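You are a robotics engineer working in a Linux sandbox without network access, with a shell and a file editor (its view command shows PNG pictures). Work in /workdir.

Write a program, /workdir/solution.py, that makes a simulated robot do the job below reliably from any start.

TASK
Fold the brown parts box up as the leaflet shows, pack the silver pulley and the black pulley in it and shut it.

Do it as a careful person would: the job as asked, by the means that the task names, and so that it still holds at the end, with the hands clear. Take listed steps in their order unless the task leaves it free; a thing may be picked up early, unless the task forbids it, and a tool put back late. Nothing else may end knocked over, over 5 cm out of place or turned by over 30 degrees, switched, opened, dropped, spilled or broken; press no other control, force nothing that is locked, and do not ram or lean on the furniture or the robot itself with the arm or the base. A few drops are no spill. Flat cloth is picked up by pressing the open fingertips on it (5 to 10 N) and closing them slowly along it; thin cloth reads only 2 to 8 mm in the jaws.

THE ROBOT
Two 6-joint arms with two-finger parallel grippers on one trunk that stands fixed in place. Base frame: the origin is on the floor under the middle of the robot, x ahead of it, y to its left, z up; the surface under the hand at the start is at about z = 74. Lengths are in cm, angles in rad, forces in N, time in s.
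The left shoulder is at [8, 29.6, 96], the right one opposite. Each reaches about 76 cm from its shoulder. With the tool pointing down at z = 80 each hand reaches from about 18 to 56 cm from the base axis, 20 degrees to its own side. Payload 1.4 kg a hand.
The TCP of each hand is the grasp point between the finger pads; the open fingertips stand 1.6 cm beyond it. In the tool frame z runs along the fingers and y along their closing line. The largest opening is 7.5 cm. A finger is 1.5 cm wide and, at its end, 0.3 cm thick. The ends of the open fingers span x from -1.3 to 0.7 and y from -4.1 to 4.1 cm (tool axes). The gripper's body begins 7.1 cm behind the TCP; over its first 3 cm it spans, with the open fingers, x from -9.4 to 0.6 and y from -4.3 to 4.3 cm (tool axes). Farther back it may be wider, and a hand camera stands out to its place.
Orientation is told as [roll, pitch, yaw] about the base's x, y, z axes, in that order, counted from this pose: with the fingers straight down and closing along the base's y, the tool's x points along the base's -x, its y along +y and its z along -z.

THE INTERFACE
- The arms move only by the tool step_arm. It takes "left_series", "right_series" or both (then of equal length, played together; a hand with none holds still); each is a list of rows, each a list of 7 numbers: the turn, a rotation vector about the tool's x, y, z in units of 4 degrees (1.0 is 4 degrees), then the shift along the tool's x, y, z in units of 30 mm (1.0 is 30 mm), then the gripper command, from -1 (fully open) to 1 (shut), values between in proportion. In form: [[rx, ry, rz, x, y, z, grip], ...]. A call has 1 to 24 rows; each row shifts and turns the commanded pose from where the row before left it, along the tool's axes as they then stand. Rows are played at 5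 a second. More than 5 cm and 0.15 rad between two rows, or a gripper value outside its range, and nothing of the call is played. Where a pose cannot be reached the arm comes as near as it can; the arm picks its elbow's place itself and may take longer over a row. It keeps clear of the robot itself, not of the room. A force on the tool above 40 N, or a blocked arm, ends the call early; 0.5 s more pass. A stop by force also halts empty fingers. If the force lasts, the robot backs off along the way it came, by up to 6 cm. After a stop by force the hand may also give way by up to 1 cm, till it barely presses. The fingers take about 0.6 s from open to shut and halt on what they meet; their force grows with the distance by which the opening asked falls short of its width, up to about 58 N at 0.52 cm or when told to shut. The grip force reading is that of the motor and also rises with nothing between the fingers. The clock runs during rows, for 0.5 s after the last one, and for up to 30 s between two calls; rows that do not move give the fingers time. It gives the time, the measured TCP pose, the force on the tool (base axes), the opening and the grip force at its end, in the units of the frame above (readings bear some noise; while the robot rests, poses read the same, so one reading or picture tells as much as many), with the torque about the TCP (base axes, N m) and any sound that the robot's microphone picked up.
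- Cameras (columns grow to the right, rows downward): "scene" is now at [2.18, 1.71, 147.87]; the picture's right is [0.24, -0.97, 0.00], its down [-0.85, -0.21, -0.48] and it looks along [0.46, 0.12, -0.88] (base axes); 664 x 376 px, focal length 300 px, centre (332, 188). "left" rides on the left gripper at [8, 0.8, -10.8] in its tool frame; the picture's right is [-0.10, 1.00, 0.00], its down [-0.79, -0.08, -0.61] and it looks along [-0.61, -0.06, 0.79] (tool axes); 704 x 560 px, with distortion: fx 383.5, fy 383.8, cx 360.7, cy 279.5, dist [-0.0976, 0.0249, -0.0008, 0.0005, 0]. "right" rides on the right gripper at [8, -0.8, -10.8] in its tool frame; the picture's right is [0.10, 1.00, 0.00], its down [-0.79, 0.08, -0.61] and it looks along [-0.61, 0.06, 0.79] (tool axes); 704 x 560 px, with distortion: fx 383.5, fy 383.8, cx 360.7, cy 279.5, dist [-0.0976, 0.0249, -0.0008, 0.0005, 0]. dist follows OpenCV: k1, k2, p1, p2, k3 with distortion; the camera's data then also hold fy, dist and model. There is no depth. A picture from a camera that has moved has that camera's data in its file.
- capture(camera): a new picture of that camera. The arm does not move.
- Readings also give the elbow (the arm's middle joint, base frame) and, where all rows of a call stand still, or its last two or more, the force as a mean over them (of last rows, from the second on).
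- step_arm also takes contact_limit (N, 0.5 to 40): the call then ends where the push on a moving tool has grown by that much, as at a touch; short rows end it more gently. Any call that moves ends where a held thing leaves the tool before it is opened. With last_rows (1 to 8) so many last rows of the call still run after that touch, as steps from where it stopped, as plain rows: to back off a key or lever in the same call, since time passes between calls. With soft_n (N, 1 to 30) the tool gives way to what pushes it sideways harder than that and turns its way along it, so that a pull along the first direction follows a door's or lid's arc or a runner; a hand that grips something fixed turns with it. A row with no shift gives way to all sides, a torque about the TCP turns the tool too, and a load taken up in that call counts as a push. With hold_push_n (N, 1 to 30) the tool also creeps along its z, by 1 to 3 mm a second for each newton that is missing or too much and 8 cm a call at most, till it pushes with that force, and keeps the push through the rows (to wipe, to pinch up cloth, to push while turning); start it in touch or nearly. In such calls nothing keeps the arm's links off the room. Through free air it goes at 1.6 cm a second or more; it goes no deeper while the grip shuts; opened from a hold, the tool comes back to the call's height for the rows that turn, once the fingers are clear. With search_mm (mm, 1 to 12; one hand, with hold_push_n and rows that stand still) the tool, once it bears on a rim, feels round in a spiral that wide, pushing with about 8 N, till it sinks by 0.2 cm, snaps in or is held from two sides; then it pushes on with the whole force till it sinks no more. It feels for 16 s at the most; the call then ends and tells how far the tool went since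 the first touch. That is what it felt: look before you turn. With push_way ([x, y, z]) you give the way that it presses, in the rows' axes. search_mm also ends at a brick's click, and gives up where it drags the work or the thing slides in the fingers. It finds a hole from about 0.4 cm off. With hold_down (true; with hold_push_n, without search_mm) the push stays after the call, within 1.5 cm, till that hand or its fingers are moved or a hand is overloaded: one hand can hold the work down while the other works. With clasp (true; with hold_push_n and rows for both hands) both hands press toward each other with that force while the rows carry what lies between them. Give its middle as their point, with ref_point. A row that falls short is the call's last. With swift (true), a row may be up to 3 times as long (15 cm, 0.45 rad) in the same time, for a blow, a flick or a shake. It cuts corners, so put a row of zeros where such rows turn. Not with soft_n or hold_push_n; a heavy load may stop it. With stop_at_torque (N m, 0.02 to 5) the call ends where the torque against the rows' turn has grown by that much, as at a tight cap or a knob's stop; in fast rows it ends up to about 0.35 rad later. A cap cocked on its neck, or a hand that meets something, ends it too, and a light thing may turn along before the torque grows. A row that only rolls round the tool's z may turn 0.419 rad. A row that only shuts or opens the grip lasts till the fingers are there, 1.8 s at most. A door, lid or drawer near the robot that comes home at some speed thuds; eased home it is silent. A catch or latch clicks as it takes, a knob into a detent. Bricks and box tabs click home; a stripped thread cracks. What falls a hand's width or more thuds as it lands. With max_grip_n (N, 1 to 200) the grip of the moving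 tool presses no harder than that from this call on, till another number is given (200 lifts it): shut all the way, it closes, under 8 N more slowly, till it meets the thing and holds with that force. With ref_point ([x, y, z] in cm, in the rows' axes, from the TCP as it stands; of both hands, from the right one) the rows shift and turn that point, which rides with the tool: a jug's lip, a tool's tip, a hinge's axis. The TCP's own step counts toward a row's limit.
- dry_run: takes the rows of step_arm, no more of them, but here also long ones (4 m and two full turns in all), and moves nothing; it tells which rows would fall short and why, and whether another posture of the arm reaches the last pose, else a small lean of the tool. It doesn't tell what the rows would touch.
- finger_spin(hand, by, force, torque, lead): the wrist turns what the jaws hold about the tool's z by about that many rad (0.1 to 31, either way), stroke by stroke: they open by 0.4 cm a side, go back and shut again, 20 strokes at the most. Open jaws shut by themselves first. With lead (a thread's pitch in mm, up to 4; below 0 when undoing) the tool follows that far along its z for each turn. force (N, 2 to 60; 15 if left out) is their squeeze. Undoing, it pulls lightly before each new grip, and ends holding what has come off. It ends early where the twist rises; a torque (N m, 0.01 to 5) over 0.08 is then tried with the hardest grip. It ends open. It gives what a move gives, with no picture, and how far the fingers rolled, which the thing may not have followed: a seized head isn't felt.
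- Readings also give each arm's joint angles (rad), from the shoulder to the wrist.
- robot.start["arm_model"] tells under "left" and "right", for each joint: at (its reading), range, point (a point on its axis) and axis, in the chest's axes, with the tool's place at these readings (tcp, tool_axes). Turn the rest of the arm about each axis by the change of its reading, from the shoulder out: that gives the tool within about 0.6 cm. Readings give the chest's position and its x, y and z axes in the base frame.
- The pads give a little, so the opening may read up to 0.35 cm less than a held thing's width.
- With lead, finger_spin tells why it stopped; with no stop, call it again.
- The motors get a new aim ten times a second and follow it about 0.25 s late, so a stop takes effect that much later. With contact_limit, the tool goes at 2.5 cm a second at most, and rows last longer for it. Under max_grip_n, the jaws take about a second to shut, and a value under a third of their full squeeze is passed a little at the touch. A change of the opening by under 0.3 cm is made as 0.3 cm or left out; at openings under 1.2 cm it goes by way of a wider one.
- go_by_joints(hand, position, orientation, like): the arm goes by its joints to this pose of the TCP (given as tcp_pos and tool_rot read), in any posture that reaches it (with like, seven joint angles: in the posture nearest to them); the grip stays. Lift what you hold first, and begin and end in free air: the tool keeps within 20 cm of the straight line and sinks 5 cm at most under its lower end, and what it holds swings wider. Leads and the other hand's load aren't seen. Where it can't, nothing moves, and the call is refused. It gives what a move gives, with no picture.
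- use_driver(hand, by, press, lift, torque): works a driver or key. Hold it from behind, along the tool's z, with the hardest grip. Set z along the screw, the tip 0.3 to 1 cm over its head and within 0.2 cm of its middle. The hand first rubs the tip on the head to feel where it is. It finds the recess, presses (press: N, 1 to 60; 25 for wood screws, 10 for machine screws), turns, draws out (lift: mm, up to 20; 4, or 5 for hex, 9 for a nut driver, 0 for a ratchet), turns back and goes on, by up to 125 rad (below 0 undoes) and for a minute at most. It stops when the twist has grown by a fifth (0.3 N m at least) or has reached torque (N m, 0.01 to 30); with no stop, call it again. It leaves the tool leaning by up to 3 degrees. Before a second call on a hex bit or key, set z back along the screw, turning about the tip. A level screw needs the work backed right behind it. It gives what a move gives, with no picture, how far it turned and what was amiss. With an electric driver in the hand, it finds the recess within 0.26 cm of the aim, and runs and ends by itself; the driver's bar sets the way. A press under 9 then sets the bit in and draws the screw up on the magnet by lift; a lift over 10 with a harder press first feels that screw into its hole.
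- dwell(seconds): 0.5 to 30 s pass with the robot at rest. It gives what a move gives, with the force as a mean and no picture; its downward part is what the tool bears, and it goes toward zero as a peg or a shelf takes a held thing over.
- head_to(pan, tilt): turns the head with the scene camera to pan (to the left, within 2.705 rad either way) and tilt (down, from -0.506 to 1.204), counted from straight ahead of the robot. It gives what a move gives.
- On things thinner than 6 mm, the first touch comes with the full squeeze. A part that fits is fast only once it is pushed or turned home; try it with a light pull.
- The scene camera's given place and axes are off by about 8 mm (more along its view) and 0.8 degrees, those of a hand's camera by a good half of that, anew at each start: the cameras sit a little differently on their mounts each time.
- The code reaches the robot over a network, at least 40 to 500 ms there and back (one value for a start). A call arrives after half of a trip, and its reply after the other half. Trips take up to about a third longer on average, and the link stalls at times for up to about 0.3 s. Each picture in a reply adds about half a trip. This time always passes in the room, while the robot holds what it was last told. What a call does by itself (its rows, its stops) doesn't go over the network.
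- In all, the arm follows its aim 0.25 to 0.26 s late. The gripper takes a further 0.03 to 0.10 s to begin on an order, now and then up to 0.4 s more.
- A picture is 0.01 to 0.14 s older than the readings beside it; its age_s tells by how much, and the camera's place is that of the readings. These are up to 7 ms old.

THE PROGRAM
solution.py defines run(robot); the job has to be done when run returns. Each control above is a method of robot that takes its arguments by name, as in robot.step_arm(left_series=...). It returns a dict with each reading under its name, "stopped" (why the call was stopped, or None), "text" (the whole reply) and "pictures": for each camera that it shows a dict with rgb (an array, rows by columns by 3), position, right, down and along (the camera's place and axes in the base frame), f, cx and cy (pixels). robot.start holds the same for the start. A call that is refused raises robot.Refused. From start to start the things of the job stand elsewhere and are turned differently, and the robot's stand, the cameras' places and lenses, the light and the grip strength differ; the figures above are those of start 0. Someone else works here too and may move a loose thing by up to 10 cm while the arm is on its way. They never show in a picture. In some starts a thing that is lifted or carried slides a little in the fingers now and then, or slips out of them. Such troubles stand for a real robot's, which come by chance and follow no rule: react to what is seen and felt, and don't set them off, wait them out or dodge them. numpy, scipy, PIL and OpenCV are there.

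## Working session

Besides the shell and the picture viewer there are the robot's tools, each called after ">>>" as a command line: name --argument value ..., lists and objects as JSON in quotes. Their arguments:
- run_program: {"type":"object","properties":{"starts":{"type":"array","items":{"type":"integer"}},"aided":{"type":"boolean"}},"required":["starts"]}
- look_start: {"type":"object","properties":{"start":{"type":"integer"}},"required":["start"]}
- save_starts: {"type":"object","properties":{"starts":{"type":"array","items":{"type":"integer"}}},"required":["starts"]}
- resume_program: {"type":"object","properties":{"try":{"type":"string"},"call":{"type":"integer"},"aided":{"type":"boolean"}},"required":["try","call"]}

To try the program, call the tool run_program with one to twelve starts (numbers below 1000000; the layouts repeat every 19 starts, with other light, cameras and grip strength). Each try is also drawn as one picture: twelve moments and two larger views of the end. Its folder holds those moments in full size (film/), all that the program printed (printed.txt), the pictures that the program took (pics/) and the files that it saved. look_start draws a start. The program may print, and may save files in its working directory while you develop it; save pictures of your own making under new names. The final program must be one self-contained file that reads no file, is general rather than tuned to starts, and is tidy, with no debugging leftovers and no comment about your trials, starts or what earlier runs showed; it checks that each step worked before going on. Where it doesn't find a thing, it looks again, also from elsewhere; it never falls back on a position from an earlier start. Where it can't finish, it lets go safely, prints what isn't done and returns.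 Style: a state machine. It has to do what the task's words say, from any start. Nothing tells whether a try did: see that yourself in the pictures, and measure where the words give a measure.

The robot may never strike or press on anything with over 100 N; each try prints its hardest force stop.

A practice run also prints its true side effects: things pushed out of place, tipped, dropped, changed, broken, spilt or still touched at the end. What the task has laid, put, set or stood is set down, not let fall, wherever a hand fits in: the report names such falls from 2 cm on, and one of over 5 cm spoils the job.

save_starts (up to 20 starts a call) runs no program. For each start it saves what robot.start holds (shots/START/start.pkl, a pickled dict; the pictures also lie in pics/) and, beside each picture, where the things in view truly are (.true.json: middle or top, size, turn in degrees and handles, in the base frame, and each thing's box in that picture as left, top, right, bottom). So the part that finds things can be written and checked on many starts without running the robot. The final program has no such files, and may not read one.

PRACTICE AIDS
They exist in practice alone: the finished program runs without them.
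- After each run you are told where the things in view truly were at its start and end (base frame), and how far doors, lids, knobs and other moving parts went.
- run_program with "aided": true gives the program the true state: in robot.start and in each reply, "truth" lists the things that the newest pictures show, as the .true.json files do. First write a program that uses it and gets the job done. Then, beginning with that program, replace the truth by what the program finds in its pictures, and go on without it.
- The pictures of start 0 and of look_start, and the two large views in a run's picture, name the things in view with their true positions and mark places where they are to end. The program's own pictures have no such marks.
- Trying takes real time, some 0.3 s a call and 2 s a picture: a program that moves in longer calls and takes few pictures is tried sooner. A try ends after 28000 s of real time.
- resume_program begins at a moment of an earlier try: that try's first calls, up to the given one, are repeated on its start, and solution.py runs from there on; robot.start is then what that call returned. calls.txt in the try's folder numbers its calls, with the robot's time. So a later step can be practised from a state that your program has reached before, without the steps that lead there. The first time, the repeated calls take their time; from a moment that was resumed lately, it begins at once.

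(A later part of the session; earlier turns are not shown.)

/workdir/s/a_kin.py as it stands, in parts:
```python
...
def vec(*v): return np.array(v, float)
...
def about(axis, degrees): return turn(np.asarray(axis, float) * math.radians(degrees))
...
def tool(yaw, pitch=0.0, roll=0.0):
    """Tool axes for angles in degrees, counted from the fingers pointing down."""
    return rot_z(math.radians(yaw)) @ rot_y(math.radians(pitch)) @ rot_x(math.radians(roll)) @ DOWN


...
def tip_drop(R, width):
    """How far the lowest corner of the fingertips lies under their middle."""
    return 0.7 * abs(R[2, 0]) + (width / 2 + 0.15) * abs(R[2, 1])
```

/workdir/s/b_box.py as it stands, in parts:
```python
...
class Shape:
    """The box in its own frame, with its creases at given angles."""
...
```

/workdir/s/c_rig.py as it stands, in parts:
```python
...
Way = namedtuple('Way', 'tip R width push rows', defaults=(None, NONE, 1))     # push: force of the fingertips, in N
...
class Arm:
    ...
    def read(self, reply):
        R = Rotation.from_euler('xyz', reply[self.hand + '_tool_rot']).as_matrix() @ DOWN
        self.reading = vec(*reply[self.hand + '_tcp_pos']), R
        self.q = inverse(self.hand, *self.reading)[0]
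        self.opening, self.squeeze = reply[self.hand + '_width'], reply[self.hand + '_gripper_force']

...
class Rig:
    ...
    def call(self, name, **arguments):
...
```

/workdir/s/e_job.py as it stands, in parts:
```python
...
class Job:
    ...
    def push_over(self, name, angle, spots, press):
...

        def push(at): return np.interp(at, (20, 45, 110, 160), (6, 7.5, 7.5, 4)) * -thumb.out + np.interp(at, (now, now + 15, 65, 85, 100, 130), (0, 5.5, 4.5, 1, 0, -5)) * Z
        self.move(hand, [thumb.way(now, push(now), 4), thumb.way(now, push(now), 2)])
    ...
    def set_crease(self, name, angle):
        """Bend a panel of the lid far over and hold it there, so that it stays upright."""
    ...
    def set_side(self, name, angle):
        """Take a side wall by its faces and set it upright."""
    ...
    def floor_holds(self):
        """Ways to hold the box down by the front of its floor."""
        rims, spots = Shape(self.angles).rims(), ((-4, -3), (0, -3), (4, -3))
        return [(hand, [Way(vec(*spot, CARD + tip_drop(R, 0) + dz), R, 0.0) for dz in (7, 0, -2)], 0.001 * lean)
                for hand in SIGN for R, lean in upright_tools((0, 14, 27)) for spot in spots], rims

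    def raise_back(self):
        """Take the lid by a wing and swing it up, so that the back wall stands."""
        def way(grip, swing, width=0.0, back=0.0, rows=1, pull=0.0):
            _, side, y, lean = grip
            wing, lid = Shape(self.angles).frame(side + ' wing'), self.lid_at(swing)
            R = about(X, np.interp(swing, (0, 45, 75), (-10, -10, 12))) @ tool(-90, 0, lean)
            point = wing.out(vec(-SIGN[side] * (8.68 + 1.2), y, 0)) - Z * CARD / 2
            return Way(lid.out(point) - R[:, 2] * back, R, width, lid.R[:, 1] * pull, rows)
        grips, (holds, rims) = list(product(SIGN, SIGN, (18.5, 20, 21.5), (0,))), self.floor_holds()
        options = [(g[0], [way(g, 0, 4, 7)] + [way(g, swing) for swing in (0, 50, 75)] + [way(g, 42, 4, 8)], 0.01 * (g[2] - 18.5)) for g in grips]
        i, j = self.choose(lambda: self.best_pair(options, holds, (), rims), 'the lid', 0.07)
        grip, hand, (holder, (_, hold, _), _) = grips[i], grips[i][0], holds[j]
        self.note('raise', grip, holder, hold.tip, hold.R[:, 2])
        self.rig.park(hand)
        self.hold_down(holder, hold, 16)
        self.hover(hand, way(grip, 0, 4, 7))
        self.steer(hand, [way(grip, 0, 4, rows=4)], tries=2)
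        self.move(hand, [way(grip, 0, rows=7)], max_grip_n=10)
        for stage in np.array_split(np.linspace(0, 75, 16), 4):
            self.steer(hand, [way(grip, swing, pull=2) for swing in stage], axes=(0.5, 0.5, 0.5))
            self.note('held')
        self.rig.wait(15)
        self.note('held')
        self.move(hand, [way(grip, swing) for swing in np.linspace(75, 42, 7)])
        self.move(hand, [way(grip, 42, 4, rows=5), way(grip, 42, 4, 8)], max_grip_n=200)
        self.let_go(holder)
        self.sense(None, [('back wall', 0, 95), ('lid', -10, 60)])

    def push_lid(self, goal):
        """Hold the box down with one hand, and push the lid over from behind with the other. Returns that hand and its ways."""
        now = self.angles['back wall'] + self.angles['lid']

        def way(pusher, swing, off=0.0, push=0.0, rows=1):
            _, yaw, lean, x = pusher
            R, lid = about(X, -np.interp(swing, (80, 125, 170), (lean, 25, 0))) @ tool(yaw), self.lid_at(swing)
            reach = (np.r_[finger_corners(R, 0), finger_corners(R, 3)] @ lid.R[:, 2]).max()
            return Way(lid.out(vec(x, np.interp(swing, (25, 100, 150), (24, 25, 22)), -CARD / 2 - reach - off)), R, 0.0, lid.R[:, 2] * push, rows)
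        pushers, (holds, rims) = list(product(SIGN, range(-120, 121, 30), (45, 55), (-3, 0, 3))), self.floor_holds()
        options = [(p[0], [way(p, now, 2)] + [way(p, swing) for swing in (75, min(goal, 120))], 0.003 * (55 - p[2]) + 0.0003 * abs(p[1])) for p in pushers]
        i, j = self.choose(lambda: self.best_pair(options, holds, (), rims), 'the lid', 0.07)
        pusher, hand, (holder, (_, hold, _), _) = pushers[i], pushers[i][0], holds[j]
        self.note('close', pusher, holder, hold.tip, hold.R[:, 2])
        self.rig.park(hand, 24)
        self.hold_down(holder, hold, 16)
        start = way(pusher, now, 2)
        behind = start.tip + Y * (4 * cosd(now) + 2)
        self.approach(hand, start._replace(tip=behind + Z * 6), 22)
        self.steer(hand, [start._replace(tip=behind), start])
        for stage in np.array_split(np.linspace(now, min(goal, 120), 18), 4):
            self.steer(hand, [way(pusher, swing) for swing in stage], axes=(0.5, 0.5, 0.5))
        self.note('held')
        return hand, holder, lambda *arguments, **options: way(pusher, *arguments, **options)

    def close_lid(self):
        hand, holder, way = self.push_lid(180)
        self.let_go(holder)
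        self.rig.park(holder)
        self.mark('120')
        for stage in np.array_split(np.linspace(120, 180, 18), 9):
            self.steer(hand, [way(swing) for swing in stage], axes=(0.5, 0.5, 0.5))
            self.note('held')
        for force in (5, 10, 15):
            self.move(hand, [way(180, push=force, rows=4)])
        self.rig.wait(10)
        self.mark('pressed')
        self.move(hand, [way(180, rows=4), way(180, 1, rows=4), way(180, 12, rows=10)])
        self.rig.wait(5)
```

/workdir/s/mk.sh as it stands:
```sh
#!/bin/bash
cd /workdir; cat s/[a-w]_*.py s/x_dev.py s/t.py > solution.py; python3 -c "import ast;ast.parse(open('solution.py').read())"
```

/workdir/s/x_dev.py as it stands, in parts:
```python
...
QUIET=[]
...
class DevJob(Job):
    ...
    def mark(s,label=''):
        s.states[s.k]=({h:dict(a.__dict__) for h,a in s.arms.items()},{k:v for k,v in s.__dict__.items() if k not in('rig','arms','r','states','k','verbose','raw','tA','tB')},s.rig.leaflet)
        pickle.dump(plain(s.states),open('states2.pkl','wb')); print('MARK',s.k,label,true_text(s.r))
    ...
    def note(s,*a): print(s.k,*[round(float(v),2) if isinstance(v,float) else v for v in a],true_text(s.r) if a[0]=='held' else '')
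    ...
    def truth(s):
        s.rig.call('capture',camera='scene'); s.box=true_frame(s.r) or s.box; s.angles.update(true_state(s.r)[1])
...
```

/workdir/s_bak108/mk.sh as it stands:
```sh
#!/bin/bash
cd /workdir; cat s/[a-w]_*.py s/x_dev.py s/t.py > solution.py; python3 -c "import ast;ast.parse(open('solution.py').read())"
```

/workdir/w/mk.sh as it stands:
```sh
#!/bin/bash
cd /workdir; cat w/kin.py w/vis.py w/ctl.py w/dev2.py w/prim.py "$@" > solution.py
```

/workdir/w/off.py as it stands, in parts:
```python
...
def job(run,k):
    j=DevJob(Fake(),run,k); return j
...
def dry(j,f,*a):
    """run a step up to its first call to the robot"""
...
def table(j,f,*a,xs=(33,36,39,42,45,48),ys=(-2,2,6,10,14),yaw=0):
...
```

>>> resume_program --try "111_start6" --call 699 --aided true

```text
start 6: the program crashed; ended at 1867 s after 38 calls; force stops 1, the hardest at 40 N; side effects: pk box lid is still touched; picture: runs/114_start6/film.png
truly, at the start (base frame, cm): brown parts box middle [34.8, 3.3, 74.1], turned -19.0 degrees; silver pulley middle [51.8, -10.0, 75.3], turned 134.0 degrees; brown parts box inside top [34.9, 3.5, 74.3], turned -19.0 degrees; black pulley middle [29.3, -18.9, 75.3], turned 109.0 degrees; brown parts box left back ear middle [27.6, 16.4, 74.1], turned to 0.0 degrees (shut 90.0, open 0.0); brown parts box back wall middle [38.1, 12.9, 74.1], turned to -0.0 degrees (shut 90.0, open 0.0); brown parts box left side middle [24.3, 6.9, 74.1], turned to 0.0 degrees (shut 90.0, open 0.0); brown parts box left lid wing middle [31.7, 25.5, 74.1], turned to 0.0 degrees (shut 90.0, open 0.0); brown parts box lid middle [41.2, 22.0, 74.1], turned to 0.0 degrees (shut 90.0, open 0.0); brown parts box inner wall middle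 [30.1, -10.5, 74.1], turned to 0.0 degrees (shut 90.0, open 0.0); brown parts box right back ear middle [48.6, 9.3, 74.1], turned to 0.0 degrees (shut 90.0, open 0.0); brown parts box left front ear middle [21.0, -2.8, 74.1], turned to 0.0 degrees (shut 90.0, open 0.0); brown parts box wall top middle [30.8, -8.4, 74.1], turned to 0.0 degrees (shut 90.0, open 0.0); brown parts box front wall middle [31.6, -6.3, 74.1], turned to -0.0 degrees (shut 90.0, open 0.0); brown parts box right side middle [45.3, -0.3, 74.1], turned to 0.0 degrees (shut 90.0, open 0.0); brown parts box right lid wing middle [50.9, 19.0, 74.1], turned to 0.0 degrees (shut 90.0, open 0.0)
truly, at the end (base frame, cm): brown parts box middle [35.6, -11.5, 75.6], turned -6.0 degrees; silver pulley middle [51.8, -10.0, 75.3], turned 133.0 degrees; brown parts box inside top [35.6, -11.3, 75.7], turned -6.0 degrees; black pulley middle [29.2, -19.6, 75.3], turned 108.0 degrees; brown parts box lid middle [36.7, -0.9, 83.6], turned to 69.0 degrees (shut 90.0, open 0.0); brown parts box right lid wing middle [45.2, -3.3, 83.7], turned to 91.0 degrees (shut 90.0, open 0.0); brown parts box lid flap middle [36.5, -3.3, 90.7], turned to 100.0 degrees (shut 90.0, open 0.0); brown parts box back wall middle [36.6, -1.8, 75.1], turned to 38.0 degrees (shut 90.0, open 0.0); brown parts box right back ear middle [43.3, -4.3, 76.1], turned to 93.2 degrees (shut 90.0, open 0.0); brown parts box left lid wing middle [27.8, -1.5, 83.7], turned to 87.1 degrees (shut 90.0, open 0.0); brown parts box left back ear middle [29.6, -2.7, 76.0], turned to 88.0 degrees (shut 90.0, open 0.0); brown parts box right side middle [44.7, -12.1, 77.5], turned to 91.9 degrees (shut 90.0, open 0.0); brown parts box left side middle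 [26.6, -10.2, 77.5], turned to 91.9 degrees (shut 90.0, open 0.0); brown parts box wall top middle [34.9, -18.4, 80.9], turned to 82.3 degrees (shut 90.0, open 0.0); brown parts box inner wall middle [34.9, -18.4, 79.0], turned to 96.5 degrees (shut 90.0, open 0.0); brown parts box front wall middle [34.8, -19.1, 79.0], turned to 89.3 degrees (shut 90.0, open 0.0)
truly, parts that move: brown parts box left back ear turns from 90 (shut) to 0 (open) degrees: 0 at the start, 0 to 90.6 on the way, 88 at the end; brown parts box back wall turns from 90 (shut) to 0 (open) degrees: -0 at the start, -0 to 90.7 on the way, 38 at the end; brown parts box left side turns from 90 (shut) to 0 (open) degrees: 0 at the start, 0 to 91.9 on the way, 91.9 at the end; brown parts box left lid wing turns from 90 (shut) to 0 (open) degrees: 0 at the start, 0 to 87.1 on the way, 87.1 at the end; brown parts box lid turns from 90 (shut) to 0 (open) degrees: 0 at the start, -1.9 to 69 on the way, 69 at the end; brown parts box inner wall turns from 90 (shut) to 0 (open) degrees: 0 at the start, 0 to 96.5 on the way, 96.5 at the end; brown parts box right back ear turns from 90 (shut) to 0 (open) degrees: 0 at the start, 0 to 93.3 on the way, 93.2 at the end; brown parts box left front ear turns from 90 (shut) to 0 (open) degrees: 0 at the start, 0 to 0 on the way, 0 at the end
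10 held BW=29 LID=2 LW=87 RW=89 FL=100 B(36.2,2.4,74.2,4.0,0)
711 held BW=48 LID=2 LW=87 RW=90 FL=100 B(36.2,2.4,74.4,4.0,2)
712 held BW=68 LID=2 LW=87 RW=90 FL=100 B(36.4,2.2,74.4,2.0,2)
713 held BW=69 LW=87 RW=89 FL=100 B(36.4,2.1,74.4,2.0,2)
  see 717 None [-0.01 -0.06  0.  ] 551/0.44 BW=33 LID=-1
MARK 717 bw BW=30 LW=87 RW=91 FL=100 B(36.4,2.1,74.1,2.0,0)
718 worth the lid 0.16 
718 close ('left', 0, 55, 3) right [-4.   -3.    0.52] [ 0.    0.45 -0.89] 
727 held BW=91 LID=26 LW=87 RW=91 FL=100 B(36.4,2.1,74.1,2.0,0)
MARK 730 120 BW=59 LID=12 LW=87 RW=91 FL=100 B(34.9,-9.4,74.2,-10.0,0)
731 held BW=61 LID=13 LW=87 RW=91 FL=100 B(34.9,-9.4,74.1,-10.0,0)
732 held BW=64 LID=13 LW=87 RW=91 FL=100 B(34.9,-9.4,74.1,-10.0,0)
733 held BW=67 LID=14 LW=87 RW=91 FL=100 B(34.9,-9.4,74.1,-10.0,0)
734 held BW=68 LID=16 LW=87 RW=91 FL=100 B(34.9,-9.4,74.1,-11.0,0)
735 held BW=68 LID=21 LW=87 RW=91 FL=100 B(34.9,-9.4,74.1,-11.0,0)
736 held BW=59 LID=38 LW=87 RW=91 FL=100 B(34.9,-9.4,74.1,-11.0,0)
   NOTE 737 stopped in row 2 (left hand): the force on the tool passed its limit at 40 N (the readings are from after the stop); the commanded pose is now the measured one
Traceback (most recent call last):
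  File "solution.py", line 1347, in run
    j.close_lid(); j.truth(); j.mark('closed')
    ~~~~~~~~~~~^^
  File "solution.py", line 1247, in close_lid
    self.steer(hand, [way(swing) for swing in stage], axes=(0.5, 0.5, 0.5))
    ~~~~~~~~~~^^^^^^^^^^^^^^^^^^^^^^^^^^^^^^^^^^^^^^^^^^^^^^^^^^^^^^^^^^^^^
  File "solution.py", line 846, in steer
    self.move(hand, ways, **options)
    ~~~~~~~~~^^^^^^^^^^^^^^^^^^^^^^^
  File "solution.py", line 840, in move
    def move(self, hand, ways, **options): self.rig.move({hand: ways}, self.box, **options)
                                           ~~~~~~~~~~~~~^^^^^^^^^^^^^^^^^^^^^^^^^^^^^^^^^^^
  File "solution.py", line 326, in move
    self.play(tracks, **options)
    ~~~~~~~~~^^^^^^^^^^^^^^^^^^^
  File "solution.py", line 350, in play
    raise Setback(f'the move was cut short ({reply["stopped"] or "out of reach"})')
<run_path>.Setback: the move was cut short (stopped in row 2 (left hand): the force on the tool passed its limit at 40 N (the readings are from after the stop); the commanded pose is now the measured one)
```

```bash
cd /workdir; python3 - <<'E'
s=open('s/e_job.py').read()
s=s.replace("    def push_lid(self, goal):","    def push_lid(self, goal, holds, rims):")
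s=s.replace("pushers, (holds, rims) = list(product(SIGN, range(-120, 121, 30), (45, 55), (-3, 0, 3))), self.floor_holds()","pushers = list(product(SIGN, range(-120, 121, 30), (45, 55), (-3, 0, 3)))")
s=s.replace("(75, min(goal, 120))","(75, 110, goal)").replace("np.array_split(np.linspace(now, min(goal, 120), 18), 4):","np.array_split(np.linspace(now, goal, 24), 6):")
s=s.replace("""axes=(0.5, 0.5, 0.5))
        self.note('held')
        return hand""","""axes=(0.5, 0.5, 0.5))
            self.note('held')
        return hand""")
s=s.replace("        hand, holder, way = self.push_lid(180)\n","""        holds = [(hand, [Way(vec(x, -7.95, z + tip_drop(R, 0)), R, 0.0) for z in (9, 4.2, 2.5)], 0.001 * lean)
                 for hand in SIGN for R, lean in upright_tools((14, 28, 40)) for x in (-6, 0, 6)]
        rims = Shape({**self.angles, 'back wall': 90, 'lid': 62}).rims()
        hand, holder, way = self.push_lid(150, holds, rims[rims[:, 2] > 5])
""")
s=s.replace("np.linspace(120, 180, 18), 9)","np.linspace(150, 180, 12), 6)").replace("(80, 125, 170), (lean, 25, 0)","(80, 125, 170), (lean, 30, 10)")
open('s/e_job.py','w').write(s)
E
cat > s/t.py <<'E'
def run(robot):
    j=DevJob(robot,'114',717); QUIET[:]='LBE','RBE','LS','RS','LFE','RFE','FW','WT','IW'
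    j.truth()
    j.close_lid(); j.truth(); j.mark('closed')
E
sh s/mk.sh; cd w; cat > e.py <<'E'
from off import *
j=job('114',717); dry(j,'close_lid'); table(j,'close_lid',ys=(2,8))
E
python3 e.py
```

```text
717 worth the lid 0.19 
717 close ('left', 0, 55, 3) right [-6.   -7.95  4.52] [ 0.    0.47 -0.88] 
  0.3s
close_lid () yaw 0
2 [0.19 0.19 0.2  0.2  0.19 0.18]
8 [0.19 0.19 0.18 0.18 0.17 0.15]
```

>>> resume_program --try "114_start6" --call 717 --aided true

```text
start 6: the program ran to its end; ended at 1897 s after 28 calls; force stops 0; side effects: pk box lid is still touched; picture: runs/115_start6/film.png
truly, at the start (base frame, cm): brown parts box middle [34.8, 3.3, 74.1], turned -19.0 degrees; silver pulley middle [51.8, -10.0, 75.3], turned 134.0 degrees; brown parts box inside top [34.9, 3.5, 74.3], turned -19.0 degrees; black pulley middle [29.3, -18.9, 75.3], turned 109.0 degrees; brown parts box left back ear middle [27.6, 16.4, 74.1], turned to 0.0 degrees (shut 90.0, open 0.0); brown parts box back wall middle [38.1, 12.9, 74.1], turned to -0.0 degrees (shut 90.0, open 0.0); brown parts box left side middle [24.3, 6.9, 74.1], turned to 0.0 degrees (shut 90.0, open 0.0); brown parts box left lid wing middle [31.7, 25.5, 74.1], turned to 0.0 degrees (shut 90.0, open 0.0); brown parts box lid middle [41.2, 22.0, 74.1], turned to 0.0 degrees (shut 90.0, open 0.0); brown parts box inner wall middle [30.1, -10.5, 74.1], turned to 0.0 degrees (shut 90.0, open 0.0); brown parts box right back ear middle [48.6, 9.3, 74.1], turned to 0.0 degrees (shut 90.0, open 0.0); brown parts box left front ear middle [21.0, -2.8, 74.1], turned to 0.0 degrees (shut 90.0, open 0.0); brown parts box wall top middle [30.8, -8.4, 74.1], turned to 0.0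 degrees (shut 90.0, open 0.0); brown parts box front wall middle [31.6, -6.3, 74.1], turned to -0.0 degrees (shut 90.0, open 0.0); brown parts box right side middle [45.3, -0.3, 74.1], turned to 0.0 degrees (shut 90.0, open 0.0); brown parts box right lid wing middle [50.9, 19.0, 74.1], turned to 0.0 degrees (shut 90.0, open 0.0)
truly, at the end (base frame, cm): brown parts box middle [35.2, -9.1, 74.2], turned -10.0 degrees; silver pulley middle [51.8, -10.0, 75.3], turned 133.0 degrees; brown parts box inside top [35.2, -8.9, 74.3], turned -10.0 degrees; black pulley middle [29.3, -19.0, 75.3], turned 109.0 degrees; brown parts box lid flap middle [36.5, -1.7, 92.6], turned to 99.8 degrees (shut 90.0, open 0.0); brown parts box lid middle [36.8, 0.2, 85.3], turned to 28.5 degrees (shut 90.0, open 0.0); brown parts box right lid wing middle [45.1, -2.8, 85.5], turned to 91.0 degrees (shut 90.0, open 0.0); brown parts box left lid wing middle [27.6, 0.4, 85.5], turned to 75.3 degrees (shut 90.0, open 0.0); brown parts box back wall middle [36.8, -0.2, 75.9], turned to 64.7 degrees (shut 90.0, open 0.0); brown parts box right back ear middle [43.3, -2.7, 76.0], turned to 94.2 degrees (shut 90.0, open 0.0); brown parts box right side middle [44.1, -10.7, 76.1], turned to 91.9 degrees (shut 90.0, open 0.0); brown parts box left side middle [26.1, -7.4, 76.1], turned to 88.2 degrees (shut 90.0, open 0.0); brown parts box wall top middle [33.8, -16.8, 78.1], turned to 82.3 degrees (shut 90.0, open 0.0); brown parts box inner wall middle [33.8, -16.4, 76.2], turned to 96.5 degrees (shut 90.0, open 0.0); brown parts box front wall middle [33.7, -17.1, 76.1], turned to 89.3 degrees (shut 90.0, open 0.0); leaflet middle [71.7, 10.3, 87.3], turned -97.0 degrees
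truly, parts that move: brown parts box left back ear turns from 90 (shut) to 0 (open) degrees: 0 at the start, 0 to 104.2 on the way, 88.3 at the end; brown parts box back wall turns from 90 (shut) to 0 (open) degrees: -0 at the start, -0 to 91.4 on the way, 64.7 at the end; brown parts box left side turns from 90 (shut) to 0 (open) degrees: 0 at the start, 0 to 91.9 on the way, 88.2 at the end; brown parts box left lid wing turns from 90 (shut) to 0 (open) degrees: 0 at the start, 0 to 87.1 on the way, 75.3 at the end; brown parts box lid turns from 90 (shut) to 0 (open) degrees: 0 at the start, -1.9 to 45.9 on the way, 28.5 at the end; brown parts box inner wall turns from 90 (shut) to 0 (open) degrees: 0 at the start, 0 to 96.5 on the way, 96.5 at the end; brown parts box right back ear turns from 90 (shut) to 0 (open) degrees: 0 at the start, 0 to 104.3 on the way, 94.2 at the end; brown parts box left front ear turns from 90 (shut) to 0 (open) degrees: 0 at the start, 0 to 0 on the way, 0 at the end
718 worth the lid 0.19 
718 close ('left', 0, 55, 3) right [-6.   -7.95  4.52] [ 0.    0.47 -0.88] 
725 held BW=43 LID=2 LW=87 RW=91 FL=100 B(36.4,2.1,74.2,2.0,0)
726 held BW=60 LID=5 LW=87 RW=91 FL=100 B(36.4,2.1,74.2,2.0,1)
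727 held BW=77 LID=8 LW=87 RW=91 FL=100 B(36.4,2.1,74.5,2.0,3)
728 held BW=91 LID=12 LW=87 RW=91 FL=100 B(36.4,2.1,74.6,2.0,3)
729 held BW=91 LID=34 LW=87 RW=91 FL=100 B(36.4,2.1,74.8,2.0,4)
730 held BW=91 LID=45 LW=87 RW=91 FL=100 B(36.8,1.6,74.1,-1.0,0)
MARK 732 120 BW=91 LID=45 LW=82 RW=91 FL=100 B(36.8,1.5,74.1,-1.0,0)
733 held BW=91 LID=45 LW=81 RW=91 FL=100 B(36.9,-0.8,74.1,-3.0,0)
734 held BW=91 LID=46 LW=81 RW=91 FL=100 B(36.9,-0.8,74.1,-3.0,0)
735 held BW=91 LID=45 LW=80 RW=91 FL=100 B(36.7,-3.1,74.1,-6.0,0)
736 held BW=91 LID=46 LW=80 RW=91 FL=100 B(36.7,-3.1,74.1,-6.0,0)
737 held BW=91 LID=46 LW=80 RW=91 FL=100 B(36.7,-3.2,74.1,-6.0,0)
738 held BW=91 LID=46 LW=80 RW=91 FL=100 B(36.7,-3.2,74.1,-6.0,0)
MARK 742 pressed BW=91 LID=46 LW=75 RW=91 FL=100 B(36.8,-3.2,74.1,-6.0,0)
MARK 745 closed BW=65 LID=28 LW=75 RW=91 FL=100 B(35.2,-9.1,74.2,-10.0,0)
```

```bash
cd /workdir; cat > s/t.py <<'E'
def run(robot):
    j=DevJob(robot,'114',717); QUIET[:]='LBE','RBE','LFE','RFE','FW','WT','IW'
    j.truth()
    j.set_side('left side',85); j.mark('ls'); j.set_side('right side',86); j.mark('rs'); j.truth()
    j.close_lid(); j.truth(); j.mark('closed')
E
sh s/mk.sh; cd w; cat > e.py <<'E'
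from off import *
j=job('114',717); dry(j,'set_side','left side',85); dry(j,'set_side','right side',85)
E
python3 e.py
```

```text
717 worth the left side 0.22 
  0.0s
717 worth the right side 0.18 
  0.0s
```

>>> resume_program --try "114_start6" --call 717 --aided true

```text
start 6: the program ran to its end; ended at 1931 s after 48 calls; force stops 0; side effects: pk box lid is still touched; picture: runs/116_start6/film.png
truly, at the start (base frame, cm): brown parts box middle [34.8, 3.3, 74.1], turned -19.0 degrees; silver pulley middle [51.8, -10.0, 75.3], turned 134.0 degrees; brown parts box inside top [34.9, 3.5, 74.3], turned -19.0 degrees; black pulley middle [29.3, -18.9, 75.3], turned 109.0 degrees; brown parts box left back ear middle [27.6, 16.4, 74.1], turned to 0.0 degrees (shut 90.0, open 0.0); brown parts box back wall middle [38.1, 12.9, 74.1], turned to -0.0 degrees (shut 90.0, open 0.0); brown parts box left side middle [24.3, 6.9, 74.1], turned to 0.0 degrees (shut 90.0, open 0.0); brown parts box left lid wing middle [31.7, 25.5, 74.1], turned to 0.0 degrees (shut 90.0, open 0.0); brown parts box lid middle [41.2, 22.0, 74.1], turned to 0.0 degrees (shut 90.0, open 0.0); brown parts box inner wall middle [30.1, -10.5, 74.1], turned to 0.0 degrees (shut 90.0, open 0.0); brown parts box right back ear middle [48.6, 9.3, 74.1], turned to 0.0 degrees (shut 90.0, open 0.0); brown parts box left front ear middle [21.0, -2.8, 74.1], turned to 0.0 degrees (shut 90.0, open 0.0); brown parts box wall top middle [30.8, -8.4, 74.1], turned to 0.0 degrees (shut 90.0, open 0.0); brown parts box front wall middle [31.6, -6.3, 74.1], turned to -0.0 degrees (shut 90.0, open 0.0); brown parts box right side middle [45.3, -0.3, 74.1], turned to 0.0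 degrees (shut 90.0, open 0.0); brown parts box right lid wing middle [50.9, 19.0, 74.1], turned to 0.0 degrees (shut 90.0, open 0.0)
truly, at the end (base frame, cm): brown parts box middle [35.4, -9.2, 74.1], turned -11.0 degrees; silver pulley middle [51.8, -10.0, 75.3], turned 133.0 degrees; brown parts box inside top [35.4, -9.1, 74.3], turned -11.0 degrees; black pulley middle [29.2, -19.1, 75.3], turned 110.0 degrees; brown parts box lid flap middle [36.8, -1.9, 92.6], turned to 99.8 degrees (shut 90.0, open 0.0); brown parts box lid middle [37.2, 0.0, 85.3], turned to 28.6 degrees (shut 90.0, open 0.0); brown parts box right lid wing middle [45.4, -3.1, 85.5], turned to 91.0 degrees (shut 90.0, open 0.0); brown parts box left lid wing middle [28.0, 0.3, 85.5], turned to 75.6 degrees (shut 90.0, open 0.0); brown parts box back wall middle [37.1, -0.4, 75.9], turned to 64.7 degrees (shut 90.0, open 0.0); brown parts box right back ear middle [43.6, -3.0, 76.0], turned to 94.3 degrees (shut 90.0, open 0.0); brown parts box left back ear middle [30.0, -0.2, 76.2], turned to 88.3 degrees (shut 90.0, open 0.0); brown parts box right side middle [44.3, -11.0, 76.1], turned to 90.9 degrees (shut 90.0, open 0.0); brown parts box left side middle [26.3, -7.5, 76.1], turned to 88.2 degrees (shut 90.0, open 0.0); brown parts box wall top middle [33.9, -16.9, 78.1], turned to 82.3 degrees (shut 90.0, open 0.0); brown parts box inner wall middle [33.9, -16.6, 76.2], turned to 96.5 degrees (shut 90.0, open 0.0); brown parts box front wall middle [33.8, -17.3, 76.1], turned to 89.3 degrees (shut 90.0, open 0.0)
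truly, parts that move: brown parts box left back ear turns from 90 (shut) to 0 (open) degrees: 0 at the start, 0 to 101.2 on the way, 88.3 at the end; brown parts box back wall turns from 90 (shut) to 0 (open) degrees: -0 at the start, -0 to 91.2 on the way, 64.7 at the end; brown parts box left side turns from 90 (shut) to 0 (open) degrees: 0 at the start, 0 to 91.9 on the way, 88.2 at the end; brown parts box left lid wing turns from 90 (shut) to 0 (open) degrees: 0 at the start, 0 to 87.1 on the way, 75.6 at the end; brown parts box lid turns from 90 (shut) to 0 (open) degrees: 0 at the start, -1.1 to 46 on the way, 28.6 at the end; brown parts box inner wall turns from 90 (shut) to 0 (open) degrees: 0 at the start, 0 to 96.5 on the way, 96.5 at the end; brown parts box right back ear turns from 90 (shut) to 0 (open) degrees: 0 at the start, 0 to 101.6 on the way, 94.3 at the end; brown parts box left front ear turns from 90 (shut) to 0 (open) degrees: 0 at the start, 0 to 89.5 on the way, 89.5 at the end
718 worth the left side 0.22 
726 held left side LS=92 RS=92 BW=30 LW=87 RW=91 B(36.2,2.1,75.0,2.0,5)
  see 729 left [ 0.2  -0.29 -0.06] 397/0.39 105/0.66 LS=86 BAD LS 86 true 92
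MARK 729 ls LS=92 RS=92 BW=29 LW=87 RW=91 B(36.1,2.2,74.1,3.0,0)
729 worth the right side 0.18 
735 held right side LS=92 RS=91 BW=29 LW=87 RW=91 FL=100 B(36.4,2.1,75.1,3.0,5)
  see 738 left [0.31 0.13 0.17] 523/0.29 514/0.44 RS=89 BAD RW 86 true 91
MARK 738 rs LS=92 RS=91 BW=29 LW=87 RW=91 FL=100 B(36.5,2.2,74.1,2.0,0)
739 worth the lid 0.19 
739 close ('left', 0, 55, 3) right [-6.   -7.95  4.52] [ 0.    0.47 -0.88] 
745 held LS=92 RS=91 BW=42 LW=87 RW=91 FL=100 B(36.5,2.2,74.2,2.0,0)
746 held LS=92 RS=91 BW=60 LID=5 LW=87 RW=91 FL=100 B(36.5,2.2,74.2,2.0,0)
747 held LS=92 RS=91 BW=78 LID=8 LW=87 RW=91 FL=100 B(36.5,2.2,74.4,2.0,2)
748 held LS=92 RS=91 BW=91 LID=14 LW=87 RW=91 FL=100 B(36.5,2.2,74.3,2.0,1)
749 held LS=92 RS=91 BW=91 LID=36 LW=87 RW=91 FL=100 B(36.5,2.2,74.3,2.0,1)
750 held LS=91 RS=91 BW=91 LID=45 LW=86 RW=91 FL=100 B(36.5,2.2,74.1,2.0,0)
MARK 752 120 LS=91 RS=91 BW=91 LID=46 LW=80 RW=91 FL=100 B(36.8,1.3,74.1,0.0,0)
753 held LS=90 RS=91 BW=91 LID=42 LW=79 RW=91 FL=100 B(36.6,-3.2,74.1,-6.0,0)
754 held LS=90 RS=91 BW=91 LID=45 LW=79 RW=91 FL=100 B(36.6,-3.2,74.1,-6.0,0)
755 held LS=90 RS=91 BW=91 LID=46 LW=79 RW=91 FL=100 B(36.6,-3.2,74.1,-6.0,0)
756 held LS=90 RS=91 BW=91 LID=46 LW=79 RW=91 FL=100 B(36.6,-3.2,74.1,-6.0,0)
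757 held LS=90 RS=91 BW=91 LID=46 LW=78 RW=91 FL=100 B(36.7,-3.5,74.1,-6.0,0)
758 held LS=89 RS=91 BW=91 LID=46 LW=76 RW=91 FL=100 B(36.7,-3.5,74.1,-6.0,0)
MARK 762 pressed LS=88 RS=91 BW=91 LID=46 LW=75 RW=91 FL=100 B(36.7,-3.6,74.1,-6.0,0)
MARK 765 closed LS=88 RS=91 BW=65 LID=29 LW=76 RW=91 FL=100 B(35.4,-9.2,74.1,-11.0,0)
```

```bash
cd /workdir; python3 - <<'E'
s=open('s/e_job.py').read()
s=s.replace("R = about(X, np.interp(swing, (0, 45, 75), (-10, -10, 12))) @ tool(-90, 0, lean)","R = lid.R @ about(Y, lean * SIGN[side]) @ lid.R.T @ about(X, np.interp(swing, (0, 45, 75), (-10, -10, 12))) @ tool(-90)")
s=s.replace("(18.5, 20, 21.5), (0,))","(18.5, 20, 21.5), (8,))")
s=s.replace("np.interp(at, (20, 45, 110, 160), (6, 7.5, 7.5, 4))","np.interp(at, (20, 45, 100, 160), (6, 7.5, 6.5, 3))")
open('s/e_job.py','w').write(s)
E
cat > s/t.py <<'E'
def run(robot):
    j=DevJob(robot,'111',699); QUIET[:]='LBE','RBE','LFE','RFE','FW','WT','IW'
    j.set_crease('left wing',165); j.mark('lw')
    j.raise_back(); j.mark('bw'); j.truth()
    j.close_lid(); j.truth(); j.mark('closed')
E
sh s/mk.sh; cd w; cat > e.py <<'E'
from off import *
j=job('111',699); dry(j,'set_crease','left wing',165);  dry(j,'raise_back'); j.note=lambda *a:None
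table(j,'set_crease','left wing',165); table(j,'set_crease','right wing',165)
E
python3 e.py
```

```text
699 relocate the left wing -inf [39.  8.  0.] 0.03 
699 relocate the left wing 0.04 [39.  8.  0.] 0.04 
699 worth the left wing 0.04 
699 thumb right [-8.68 19.3   0.15] 0.0 [ 1. -0. -0.] [ 0.    0.37 -0.93] [ 4.5  22.5   0.63] 
  5.0s
699 worth the lid 0.16 
699 raise ('left', 'right', 21.5, 8) right [-4.   -3.    0.52] [ 0.    0.45 -0.89] 
  0.3s
set_crease ('left wing', 165) yaw 0
-2 [ -inf -0.13  0.04  0.11  0.12  0.06]
2 [ -inf -0.13  0.02  0.09  0.12 -0.02]
6 [ -inf  -inf  0.01 -0.13 -0.12  -inf]
10 [-inf -inf -inf -inf -inf -inf]
14 [-inf -inf -inf -inf -inf -inf]
set_crease ('right wing', 165) yaw 0
-2 [ 0.17  0.14  0.1   0.07 -0.02  -inf]
2 [ 0.14  0.1   0.04 -0.11  -inf  -inf]
6 [0.08 -inf -inf -inf -inf -inf]
10 [-inf -inf -inf -inf -inf -inf]
14 [-inf -inf -inf -inf -inf -inf]
```

>>> resume_program --try "111_start6" --call 699 --aided true

```text
start 6: the program ran to its end; ended at 2051 s after 105 calls; force stops 0; side effects: pk box lid is still touched; picture: runs/117_start6/film.png
truly, at the start (base frame, cm): brown parts box middle [34.8, 3.3, 74.1], turned -19.0 degrees; silver pulley middle [51.8, -10.0, 75.3], turned 134.0 degrees; brown parts box inside top [34.9, 3.5, 74.3], turned -19.0 degrees; black pulley middle [29.3, -18.9, 75.3], turned 109.0 degrees; brown parts box left back ear middle [27.6, 16.4, 74.1], turned to 0.0 degrees (shut 90.0, open 0.0); brown parts box back wall middle [38.1, 12.9, 74.1], turned to -0.0 degrees (shut 90.0, open 0.0); brown parts box left side middle [24.3, 6.9, 74.1], turned to 0.0 degrees (shut 90.0, open 0.0); brown parts box left lid wing middle [31.7, 25.5, 74.1], turned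 to 0.0 degrees (shut 90.0, open 0.0); brown parts box lid middle [41.2, 22.0, 74.1], turned to 0.0 degrees (shut 90.0, open 0.0); brown parts box inner wall middle [30.1, -10.5, 74.1], turned to 0.0 degrees (shut 90.0, open 0.0); brown parts box right back ear middle [48.6, 9.3, 74.1], turned to 0.0 degrees (shut 90.0, open 0.0); brown parts box left front ear middle [21.0, -2.8, 74.1], turned to 0.0 degrees (shut 90.0, open 0.0); brown parts box wall top middle [30.8, -8.4, 74.1], turned to 0.0 degrees (shut 90.0, open 0.0); brown parts box front wall middle [31.6, -6.3, 74.1], turned to -0.0 degrees (shut 90.0, open 0.0); brown parts box right side middle [45.3, -0.3, 74.1], turned to 0.0 degrees (shut 90.0, open 0.0); brown parts box right lid wing middle [50.9, 19.0, 74.1], turned to 0.0 degrees (shut 90.0, open 0.0)
truly, at the end (base frame, cm): brown parts box middle [32.8, -11.2, 78.2], turned -26.0 degrees; silver pulley middle [51.8, -10.0, 75.3], turned 133.0 degrees; brown parts box inside top [32.9, -11.1, 78.5], turned -26.0 degrees; black pulley middle [27.8, -21.2, 75.3], turned 121.0 degrees; brown parts box lid middle [37.2, -2.1, 93.5], turned to 2.5 degrees (shut 90.0, open 0.0); brown parts box right lid wing middle [44.3, -7.0, 94.1], turned to 98.0 degrees (shut 90.0, open 0.0); brown parts box back wall middle [36.2, -4.3, 84.2], turned to 42.6 degrees (shut 90.0, open 0.0); brown parts box lid flap middle [37.4, -1.7, 101.0], turned to 99.5 degrees (shut 90.0, open 0.0); brown parts box right back ear middle [41.5, -9.0, 83.7], turned to 93.2 degrees (shut 90.0, open 0.0); brown parts box left lid wing middle [28.4, 0.8, 94.1], turned to 69.5 degrees (shut 90.0, open 0.0); brown parts box left back ear middle [29.2, -2.9, 83.8], turned to 88.3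 degrees (shut 90.0, open 0.0); brown parts box right side middle [40.6, -16.0, 79.9], turned to 91.9 degrees (shut 90.0, open 0.0); brown parts box left side middle [24.2, -8.2, 79.9], turned to 91.9 degrees (shut 90.0, open 0.0); brown parts box inner wall middle [29.6, -18.0, 76.3], turned to 96.3 degrees (shut 90.0, open 0.0); brown parts box wall top middle [29.0, -19.1, 77.7], turned to 82.6 degrees (shut 90.0, open 0.0); brown parts box right front ear middle [35.5, -21.0, 75.9], turned to 89.5 degrees (shut 90.0, open 0.0)
truly, parts that move: brown parts box left back ear turns from 90 (shut) to 0 (open) degrees: 0 at the start, 0 to 88.6 on the way, 88.3 at the end; brown parts box back wall turns from 90 (shut) to 0 (open) degrees: -0 at the start, -0 to 66.2 on the way, 42.6 at the end; brown parts box left side turns from 90 (shut) to 0 (open) degrees: 0 at the start, 0 to 91.9 on the way, 91.9 at the end; brown parts box left lid wing turns from 90 (shut) to 0 (open) degrees: 0 at the start, 0 to 87.4 on the way, 69.5 at the end; brown parts box lid turns from 90 (shut) to 0 (open) degrees: 0 at the start, -1 to 5 on the way, 2.5 at the end; brown parts box inner wall turns from 90 (shut) to 0 (open) degrees: 0 at the start, 0 to 96.5 on the way, 96.3 at the end; brown parts box right back ear turns from 90 (shut) to 0 (open) degrees: 0 at the start, 0 to 93.3 on the way, 93.2 at the end; brown parts box left front ear turns from 90 (shut) to 0 (open) degrees: 0 at the start, 0 to 0 on the way, 0 at the end
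rue 101
MARK 731 dragged LW=87 RW=101 FL=100 B(38.8,2.6,74.2,-6.0,0)
731 worth the left wing 0.06 
731 thumb right [-8.68 19.3   0.15] 0.0 [ 1. -0. -0.] [ 0.    0.37 -0.93] [ 4.5  22.5   0.63] 
  see 737 right [-0.2   0.04  0.09] 226/0.43 199/0.41 BAD RW 95 true 102 BAD RS 87 true 92
755 held left wing LS=92 RS=92 LW=63 RW=102 FL=100 B(38.5,2.7,74.2,-5.0,0)
  see 759 right [-0.24  0.13  0.12] 214/0.43 228/0.41 LW=68 BAD RW 95 true 102 BAD RS 88 true 92
MARK 759 lw LS=92 RS=92 LW=69 RW=102 FL=100 B(38.4,2.6,74.2,-5.0,0)
759 worth the lid 0.16 
759 raise ('left', 'right', 20, 8) right [-4.   -3.    0.52] [ 0.    0.45 -0.89] 
  see 765 left [-0.12 -0.08 -0.34] 529/0.37 498/0.34 BAD RW 95 true 102
769 held LS=92 RS=92 BW=10 LW=69 RW=97 FL=100 B(38.3,2.6,74.2,-4.0,0)
770 held LS=92 RS=92 BW=28 LID=3 LW=69 RW=96 FL=100 B(38.3,2.7,74.2,-4.0,0)
771 held LS=92 RS=92 BW=48 LID=3 LW=69 RW=97 FL=100 B(38.3,2.7,74.5,-4.0,2)
772 held LS=92 RS=92 BW=66 LID=3 LW=69 RW=96 FL=100 B(38.5,2.4,74.5,-6.0,3)
773 held LS=92 RS=92 BW=66 LID=3 LW=69 RW=96 FL=100 B(38.5,2.3,74.5,-6.0,3)
  see 777 None [ 0.06 -0.03  0.  ] 508/0.50 BW=22 LID=8 BAD RW 92 true 98 BAD LID 8 true -0 BAD BW 22 true 28
MARK 777 bw LS=92 RS=92 BW=28 LW=69 RW=98 FL=100 B(38.5,2.4,74.1,-5.0,0)
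778 worth the lid 0.19 
778 close ('left', 0, 55, 3) right [-6.   -7.95  4.43] [ 0.    0.47 -0.88] 
784 held LS=92 RS=92 BW=41 LID=2 LW=69 RW=98 FL=100 B(38.5,2.4,74.2,-5.0,0)
785 held LS=92 RS=92 BW=56 LID=5 LW=69 RW=98 FL=100 B(38.5,2.4,74.5,-5.0,3)
786 held LS=92 RS=92 BW=33 LW=66 RW=98 FL=100 B(36.6,-3.6,82.4,-16.0,85)
787 held LS=92 RS=92 BW=33 LW=69 RW=98 FL=100 B(37.0,-3.5,82.3,-15.0,85)
788 held LS=92 RS=92 BW=33 LW=69 RW=98 FL=100 B(37.0,-3.5,82.3,-15.0,85)
789 held LS=92 RS=92 BW=33 LW=69 RW=98 FL=100 B(37.0,-3.5,82.3,-15.0,85)
MARK 791 120 LS=92 RS=92 BW=33 LW=69 RW=98 FL=100 B(37.7,-1.4,81.5,-19.0,66)
792 held LS=92 RS=92 BW=33 LW=69 RW=98 FL=100 B(37.6,-1.6,81.6,-19.0,67)
793 held LS=92 RS=92 BW=33 LW=69 RW=98 FL=100 B(37.5,-2.0,81.8,-19.0,70)
794 held LS=92 RS=92 BW=33 LW=69 RW=98 FL=100 B(37.3,-2.5,81.9,-19.0,73)
795 held LS=92 RS=92 BW=33 LW=69 RW=98 FL=100 B(37.0,-3.9,81.3,-30.0,62)
796 held LS=92 RS=92 BW=43 LW=69 RW=98 FL=100 B(34.3,-9.3,78.4,-25.0,29)
797 held LS=92 RS=92 BW=47 LID=2 LW=69 RW=98 FL=100 B(34.4,-9.4,77.9,-25.0,25)
MARK 801 pressed LS=92 RS=92 BW=51 LID=5 LW=69 RW=98 FL=100 B(33.0,-11.3,75.9,-27.0,12)
MARK 804 closed LS=92 RS=92 BW=43 LID=2 LW=70 RW=98 FL=100 B(32.8,-11.2,78.2,-26.0,30)
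```

```bash
cd /workdir; cat > s/t.py <<'E'
def run(robot):
    j=DevJob(robot,'117',731); QUIET[:]='LBE','RBE','LFE','RFE','FW','WT','IW','LS','RS','FL','RW'
    j.verbose=True; j.fits=lambda b:False
    st=j.steer; n=[0]
    def steer(*a,**k):
        st(*a,**k); n[0]+=1
        if n[0] in(1,2): j.rig.call('capture',camera='right'); j.rig.call('capture',camera='left')
        if n[0]==2: raise SystemExit
    j.steer=steer
    try: j.set_crease('left wing',165)
    except SystemExit: pass
E
sh s/mk.sh
```

```text
(no output)
```

>>> resume_program --try "117_start6" --call 731 --aided true

```text
start 6: the program ran to its end; ended at 1899 s after 17 calls; force stops 0; side effects: pk box lid is still touched; picture: runs/118_start6/film.png
truly, at the start (base frame, cm): brown parts box middle [34.8, 3.3, 74.1], turned -19.0 degrees; silver pulley middle [51.8, -10.0, 75.3], turned 134.0 degrees; brown parts box inside top [34.9, 3.5, 74.3], turned -19.0 degrees; black pulley middle [29.3, -18.9, 75.3], turned 109.0 degrees; brown parts box left back ear middle [27.6, 16.4, 74.1], turned to 0.0 degrees (shut 90.0, open 0.0); brown parts box back wall middle [38.1, 12.9, 74.1], turned to -0.0 degrees (shut 90.0, open 0.0); brown parts box left side middle [24.3, 6.9, 74.1], turned to 0.0 degrees (shut 90.0, open 0.0); brown parts box left lid wing middle [31.7, 25.5, 74.1], turned to 0.0 degrees (shut 90.0, open 0.0); brown parts box lid middle [41.2, 22.0, 74.1], turned to 0.0 degrees (shut 90.0, open 0.0); brown parts box inner wall middle [30.1, -10.5, 74.1], turned to 0.0 degrees (shut 90.0, open 0.0); brown parts box right back ear middle [48.6, 9.3, 74.1], turned to 0.0 degrees (shut 90.0, open 0.0); brown parts box left front ear middle [21.0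, -2.8, 74.1], turned to 0.0 degrees (shut 90.0, open 0.0); brown parts box wall top middle [30.8, -8.4, 74.1], turned to 0.0 degrees (shut 90.0, open 0.0); brown parts box front wall middle [31.6, -6.3, 74.1], turned to -0.0 degrees (shut 90.0, open 0.0); brown parts box right side middle [45.3, -0.3, 74.1], turned to 0.0 degrees (shut 90.0, open 0.0); brown parts box right lid wing middle [50.9, 19.0, 74.1], turned to 0.0 degrees (shut 90.0, open 0.0)
truly, at the end (base frame, cm): brown parts box middle [38.7, 2.7, 74.2], turned -6.0 degrees; silver pulley middle [51.8, -10.0, 75.3], turned 133.0 degrees; brown parts box inside top [38.7, 2.8, 74.3], turned -6.0 degrees; brown parts box lid flap middle [41.4, 29.6, 75.7], turned to 99.8 degrees (shut 90.0, open 0.0); brown parts box left lid wing middle [32.0, 23.4, 75.6], turned to 87.3 degrees (shut 90.0, open 0.0); brown parts box lid middle [40.7, 22.3, 74.1], turned to 0.0 degrees (shut 90.0, open 0.0); brown parts box right lid wing middle [49.1, 21.7, 75.6], turned to 101.4 degrees (shut 90.0, open 0.0); brown parts box left back ear middle [32.7, 11.2, 76.0], turned to 87.4 degrees (shut 90.0, open 0.0); brown parts box back wall middle [39.7, 12.8, 74.1], turned to -0.0 degrees (shut 90.0, open 0.0); brown parts box right back ear middle [46.3, 9.6, 76.0], turned to 93.3 degrees (shut 90.0, open 0.0); brown parts box left side middle [29.7, 3.6, 76.1], turned to 91.9 degrees (shut 90.0, open 0.0); brown parts box right side middle [47.7, 1.8, 76.1], turned to 91.9 degrees (shut 90.0, open 0.0); brown parts box left front ear middle [31.3, -4.5, 76.0], turned to 89.5 degrees (shut 90.0, open 0.0); brown parts box inner wall middle [38.0, -4.8, 76.2], turned to 96.5 degrees (shut 90.0, open 0.0); brown parts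 box wall top middle [37.9, -5.1, 78.1], turned to 82.3 degrees (shut 90.0, open 0.0); brown parts box front wall middle [37.9, -5.5, 76.1], turned to 89.3 degrees (shut 90.0, open 0.0)
truly, parts that move: brown parts box left back ear turns from 90 (shut) to 0 (open) degrees: 0 at the start, 0 to 87.4 on the way, 87.4 at the end; brown parts box back wall turns from 90 (shut) to 0 (open) degrees: -0 at the start, -0 to -0 on the way, -0 at the end; brown parts box left side turns from 90 (shut) to 0 (open) degrees: 0 at the start, 0 to 91.9 on the way, 91.9 at the end; brown parts box left lid wing turns from 90 (shut) to 0 (open) degrees: 0 at the start, 0 to 87.3 on the way, 87.3 at the end; brown parts box lid turns from 90 (shut) to 0 (open) degrees: 0 at the start, 0 to 0 on the way, 0 at the end; brown parts box inner wall turns from 90 (shut) to 0 (open) degrees: 0 at the start, 0 to 96.5 on the way, 96.5 at the end; brown parts box right back ear turns from 90 (shut) to 0 (open) degrees: 0 at the start, 0 to 93.3 on the way, 93.3 at the end; brown parts box left front ear turns from 90 (shut) to 0 (open) degrees: 0 at the start, 0 to 89.5 on the way, 89.5 at the end
731 relocate the left wing 0.01 [38.79  2.63 -5.8 ] -inf 
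731 worth the left wing 0.01 
731 thumb right [-8.68 19.3   0.15] 0.0 [ 1. -0. -0.] [ 0.    0.37 -0.93] [ 2.   22.5   0.63] 
  733 l to [ 2.   22.5   0.63] err [-0.11  0.18 -0.27] [0.9 0.4 0.3] w7.5/7.5 g0.0 F [-2. -0. 16.] LW=87 B(38.8,2.6,74.2,-6.0,0)
  see 737 right [-0.17  0.1   0.22] 199/0.46 201/0.41 BAD FL 95 true 100 BAD RW 95 true 101 BAD RS 88 true 92
  738 r to [-11.    19.3    2.42] err [0.19 0.26 0.46] [ 0.2 -0.  -0.1] w0.0/0.0 g44.6 F [-0.  0.  1.] LW=87 B(38.8,2.6,74.2,-6.0,0)
  739 r to [-11.    19.3    2.42] err [-0.05  0.05 -0.11] [0.1 0.1 0.1] w0.0/0.0 g44.4 F [0. 0. 1.] LW=87 B(38.8,2.6,74.2,-6.0,0)
  742 r to [-9.8  19.3   2.42] err [ 4.82 -0.61  1.23] [ 1.3 -6.3 -5.2] w0.0/0.0 g44.5 F [-1. -1.  0.] LW=87 B(38.8,2.6,74.2,-6.0,0)
  743 l to [ 2.   22.5   0.63] err [-0.35  0.17 -0.7 ] [0.8 0.7 0.2] w7.5/7.5 g0.1 F [ 3. -1. 13.] LW=87 B(38.7,2.7,74.1,-6.0,0)
  744 r to [-8.95 19.3   2.41] err [ 4.58 -0.46  1.09] [ 1.3 -6.7 -5.1] w0.0/0.0 g44.5 F [1. 1. 1.] LW=87 B(38.7,2.7,74.2,-6.0,0)
  745 r to [-8.95 19.3   2.41] err [ 3.31 -0.76  0.26] [ 0.3 -6.2 -5. ] w0.0/0.0 g44.0 F [-0.  1.  0.] LW=87 B(38.7,2.7,74.2,-6.0,0)
  746 r to [-8.95 19.3   2.41] err [ 3.21 -0.84  0.24] [ 0.1 -6.2 -4.9] w0.0/0.0 g44.9 F [-1. -1.  1.] LW=87 B(38.7,2.7,74.2,-6.0,0)
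```

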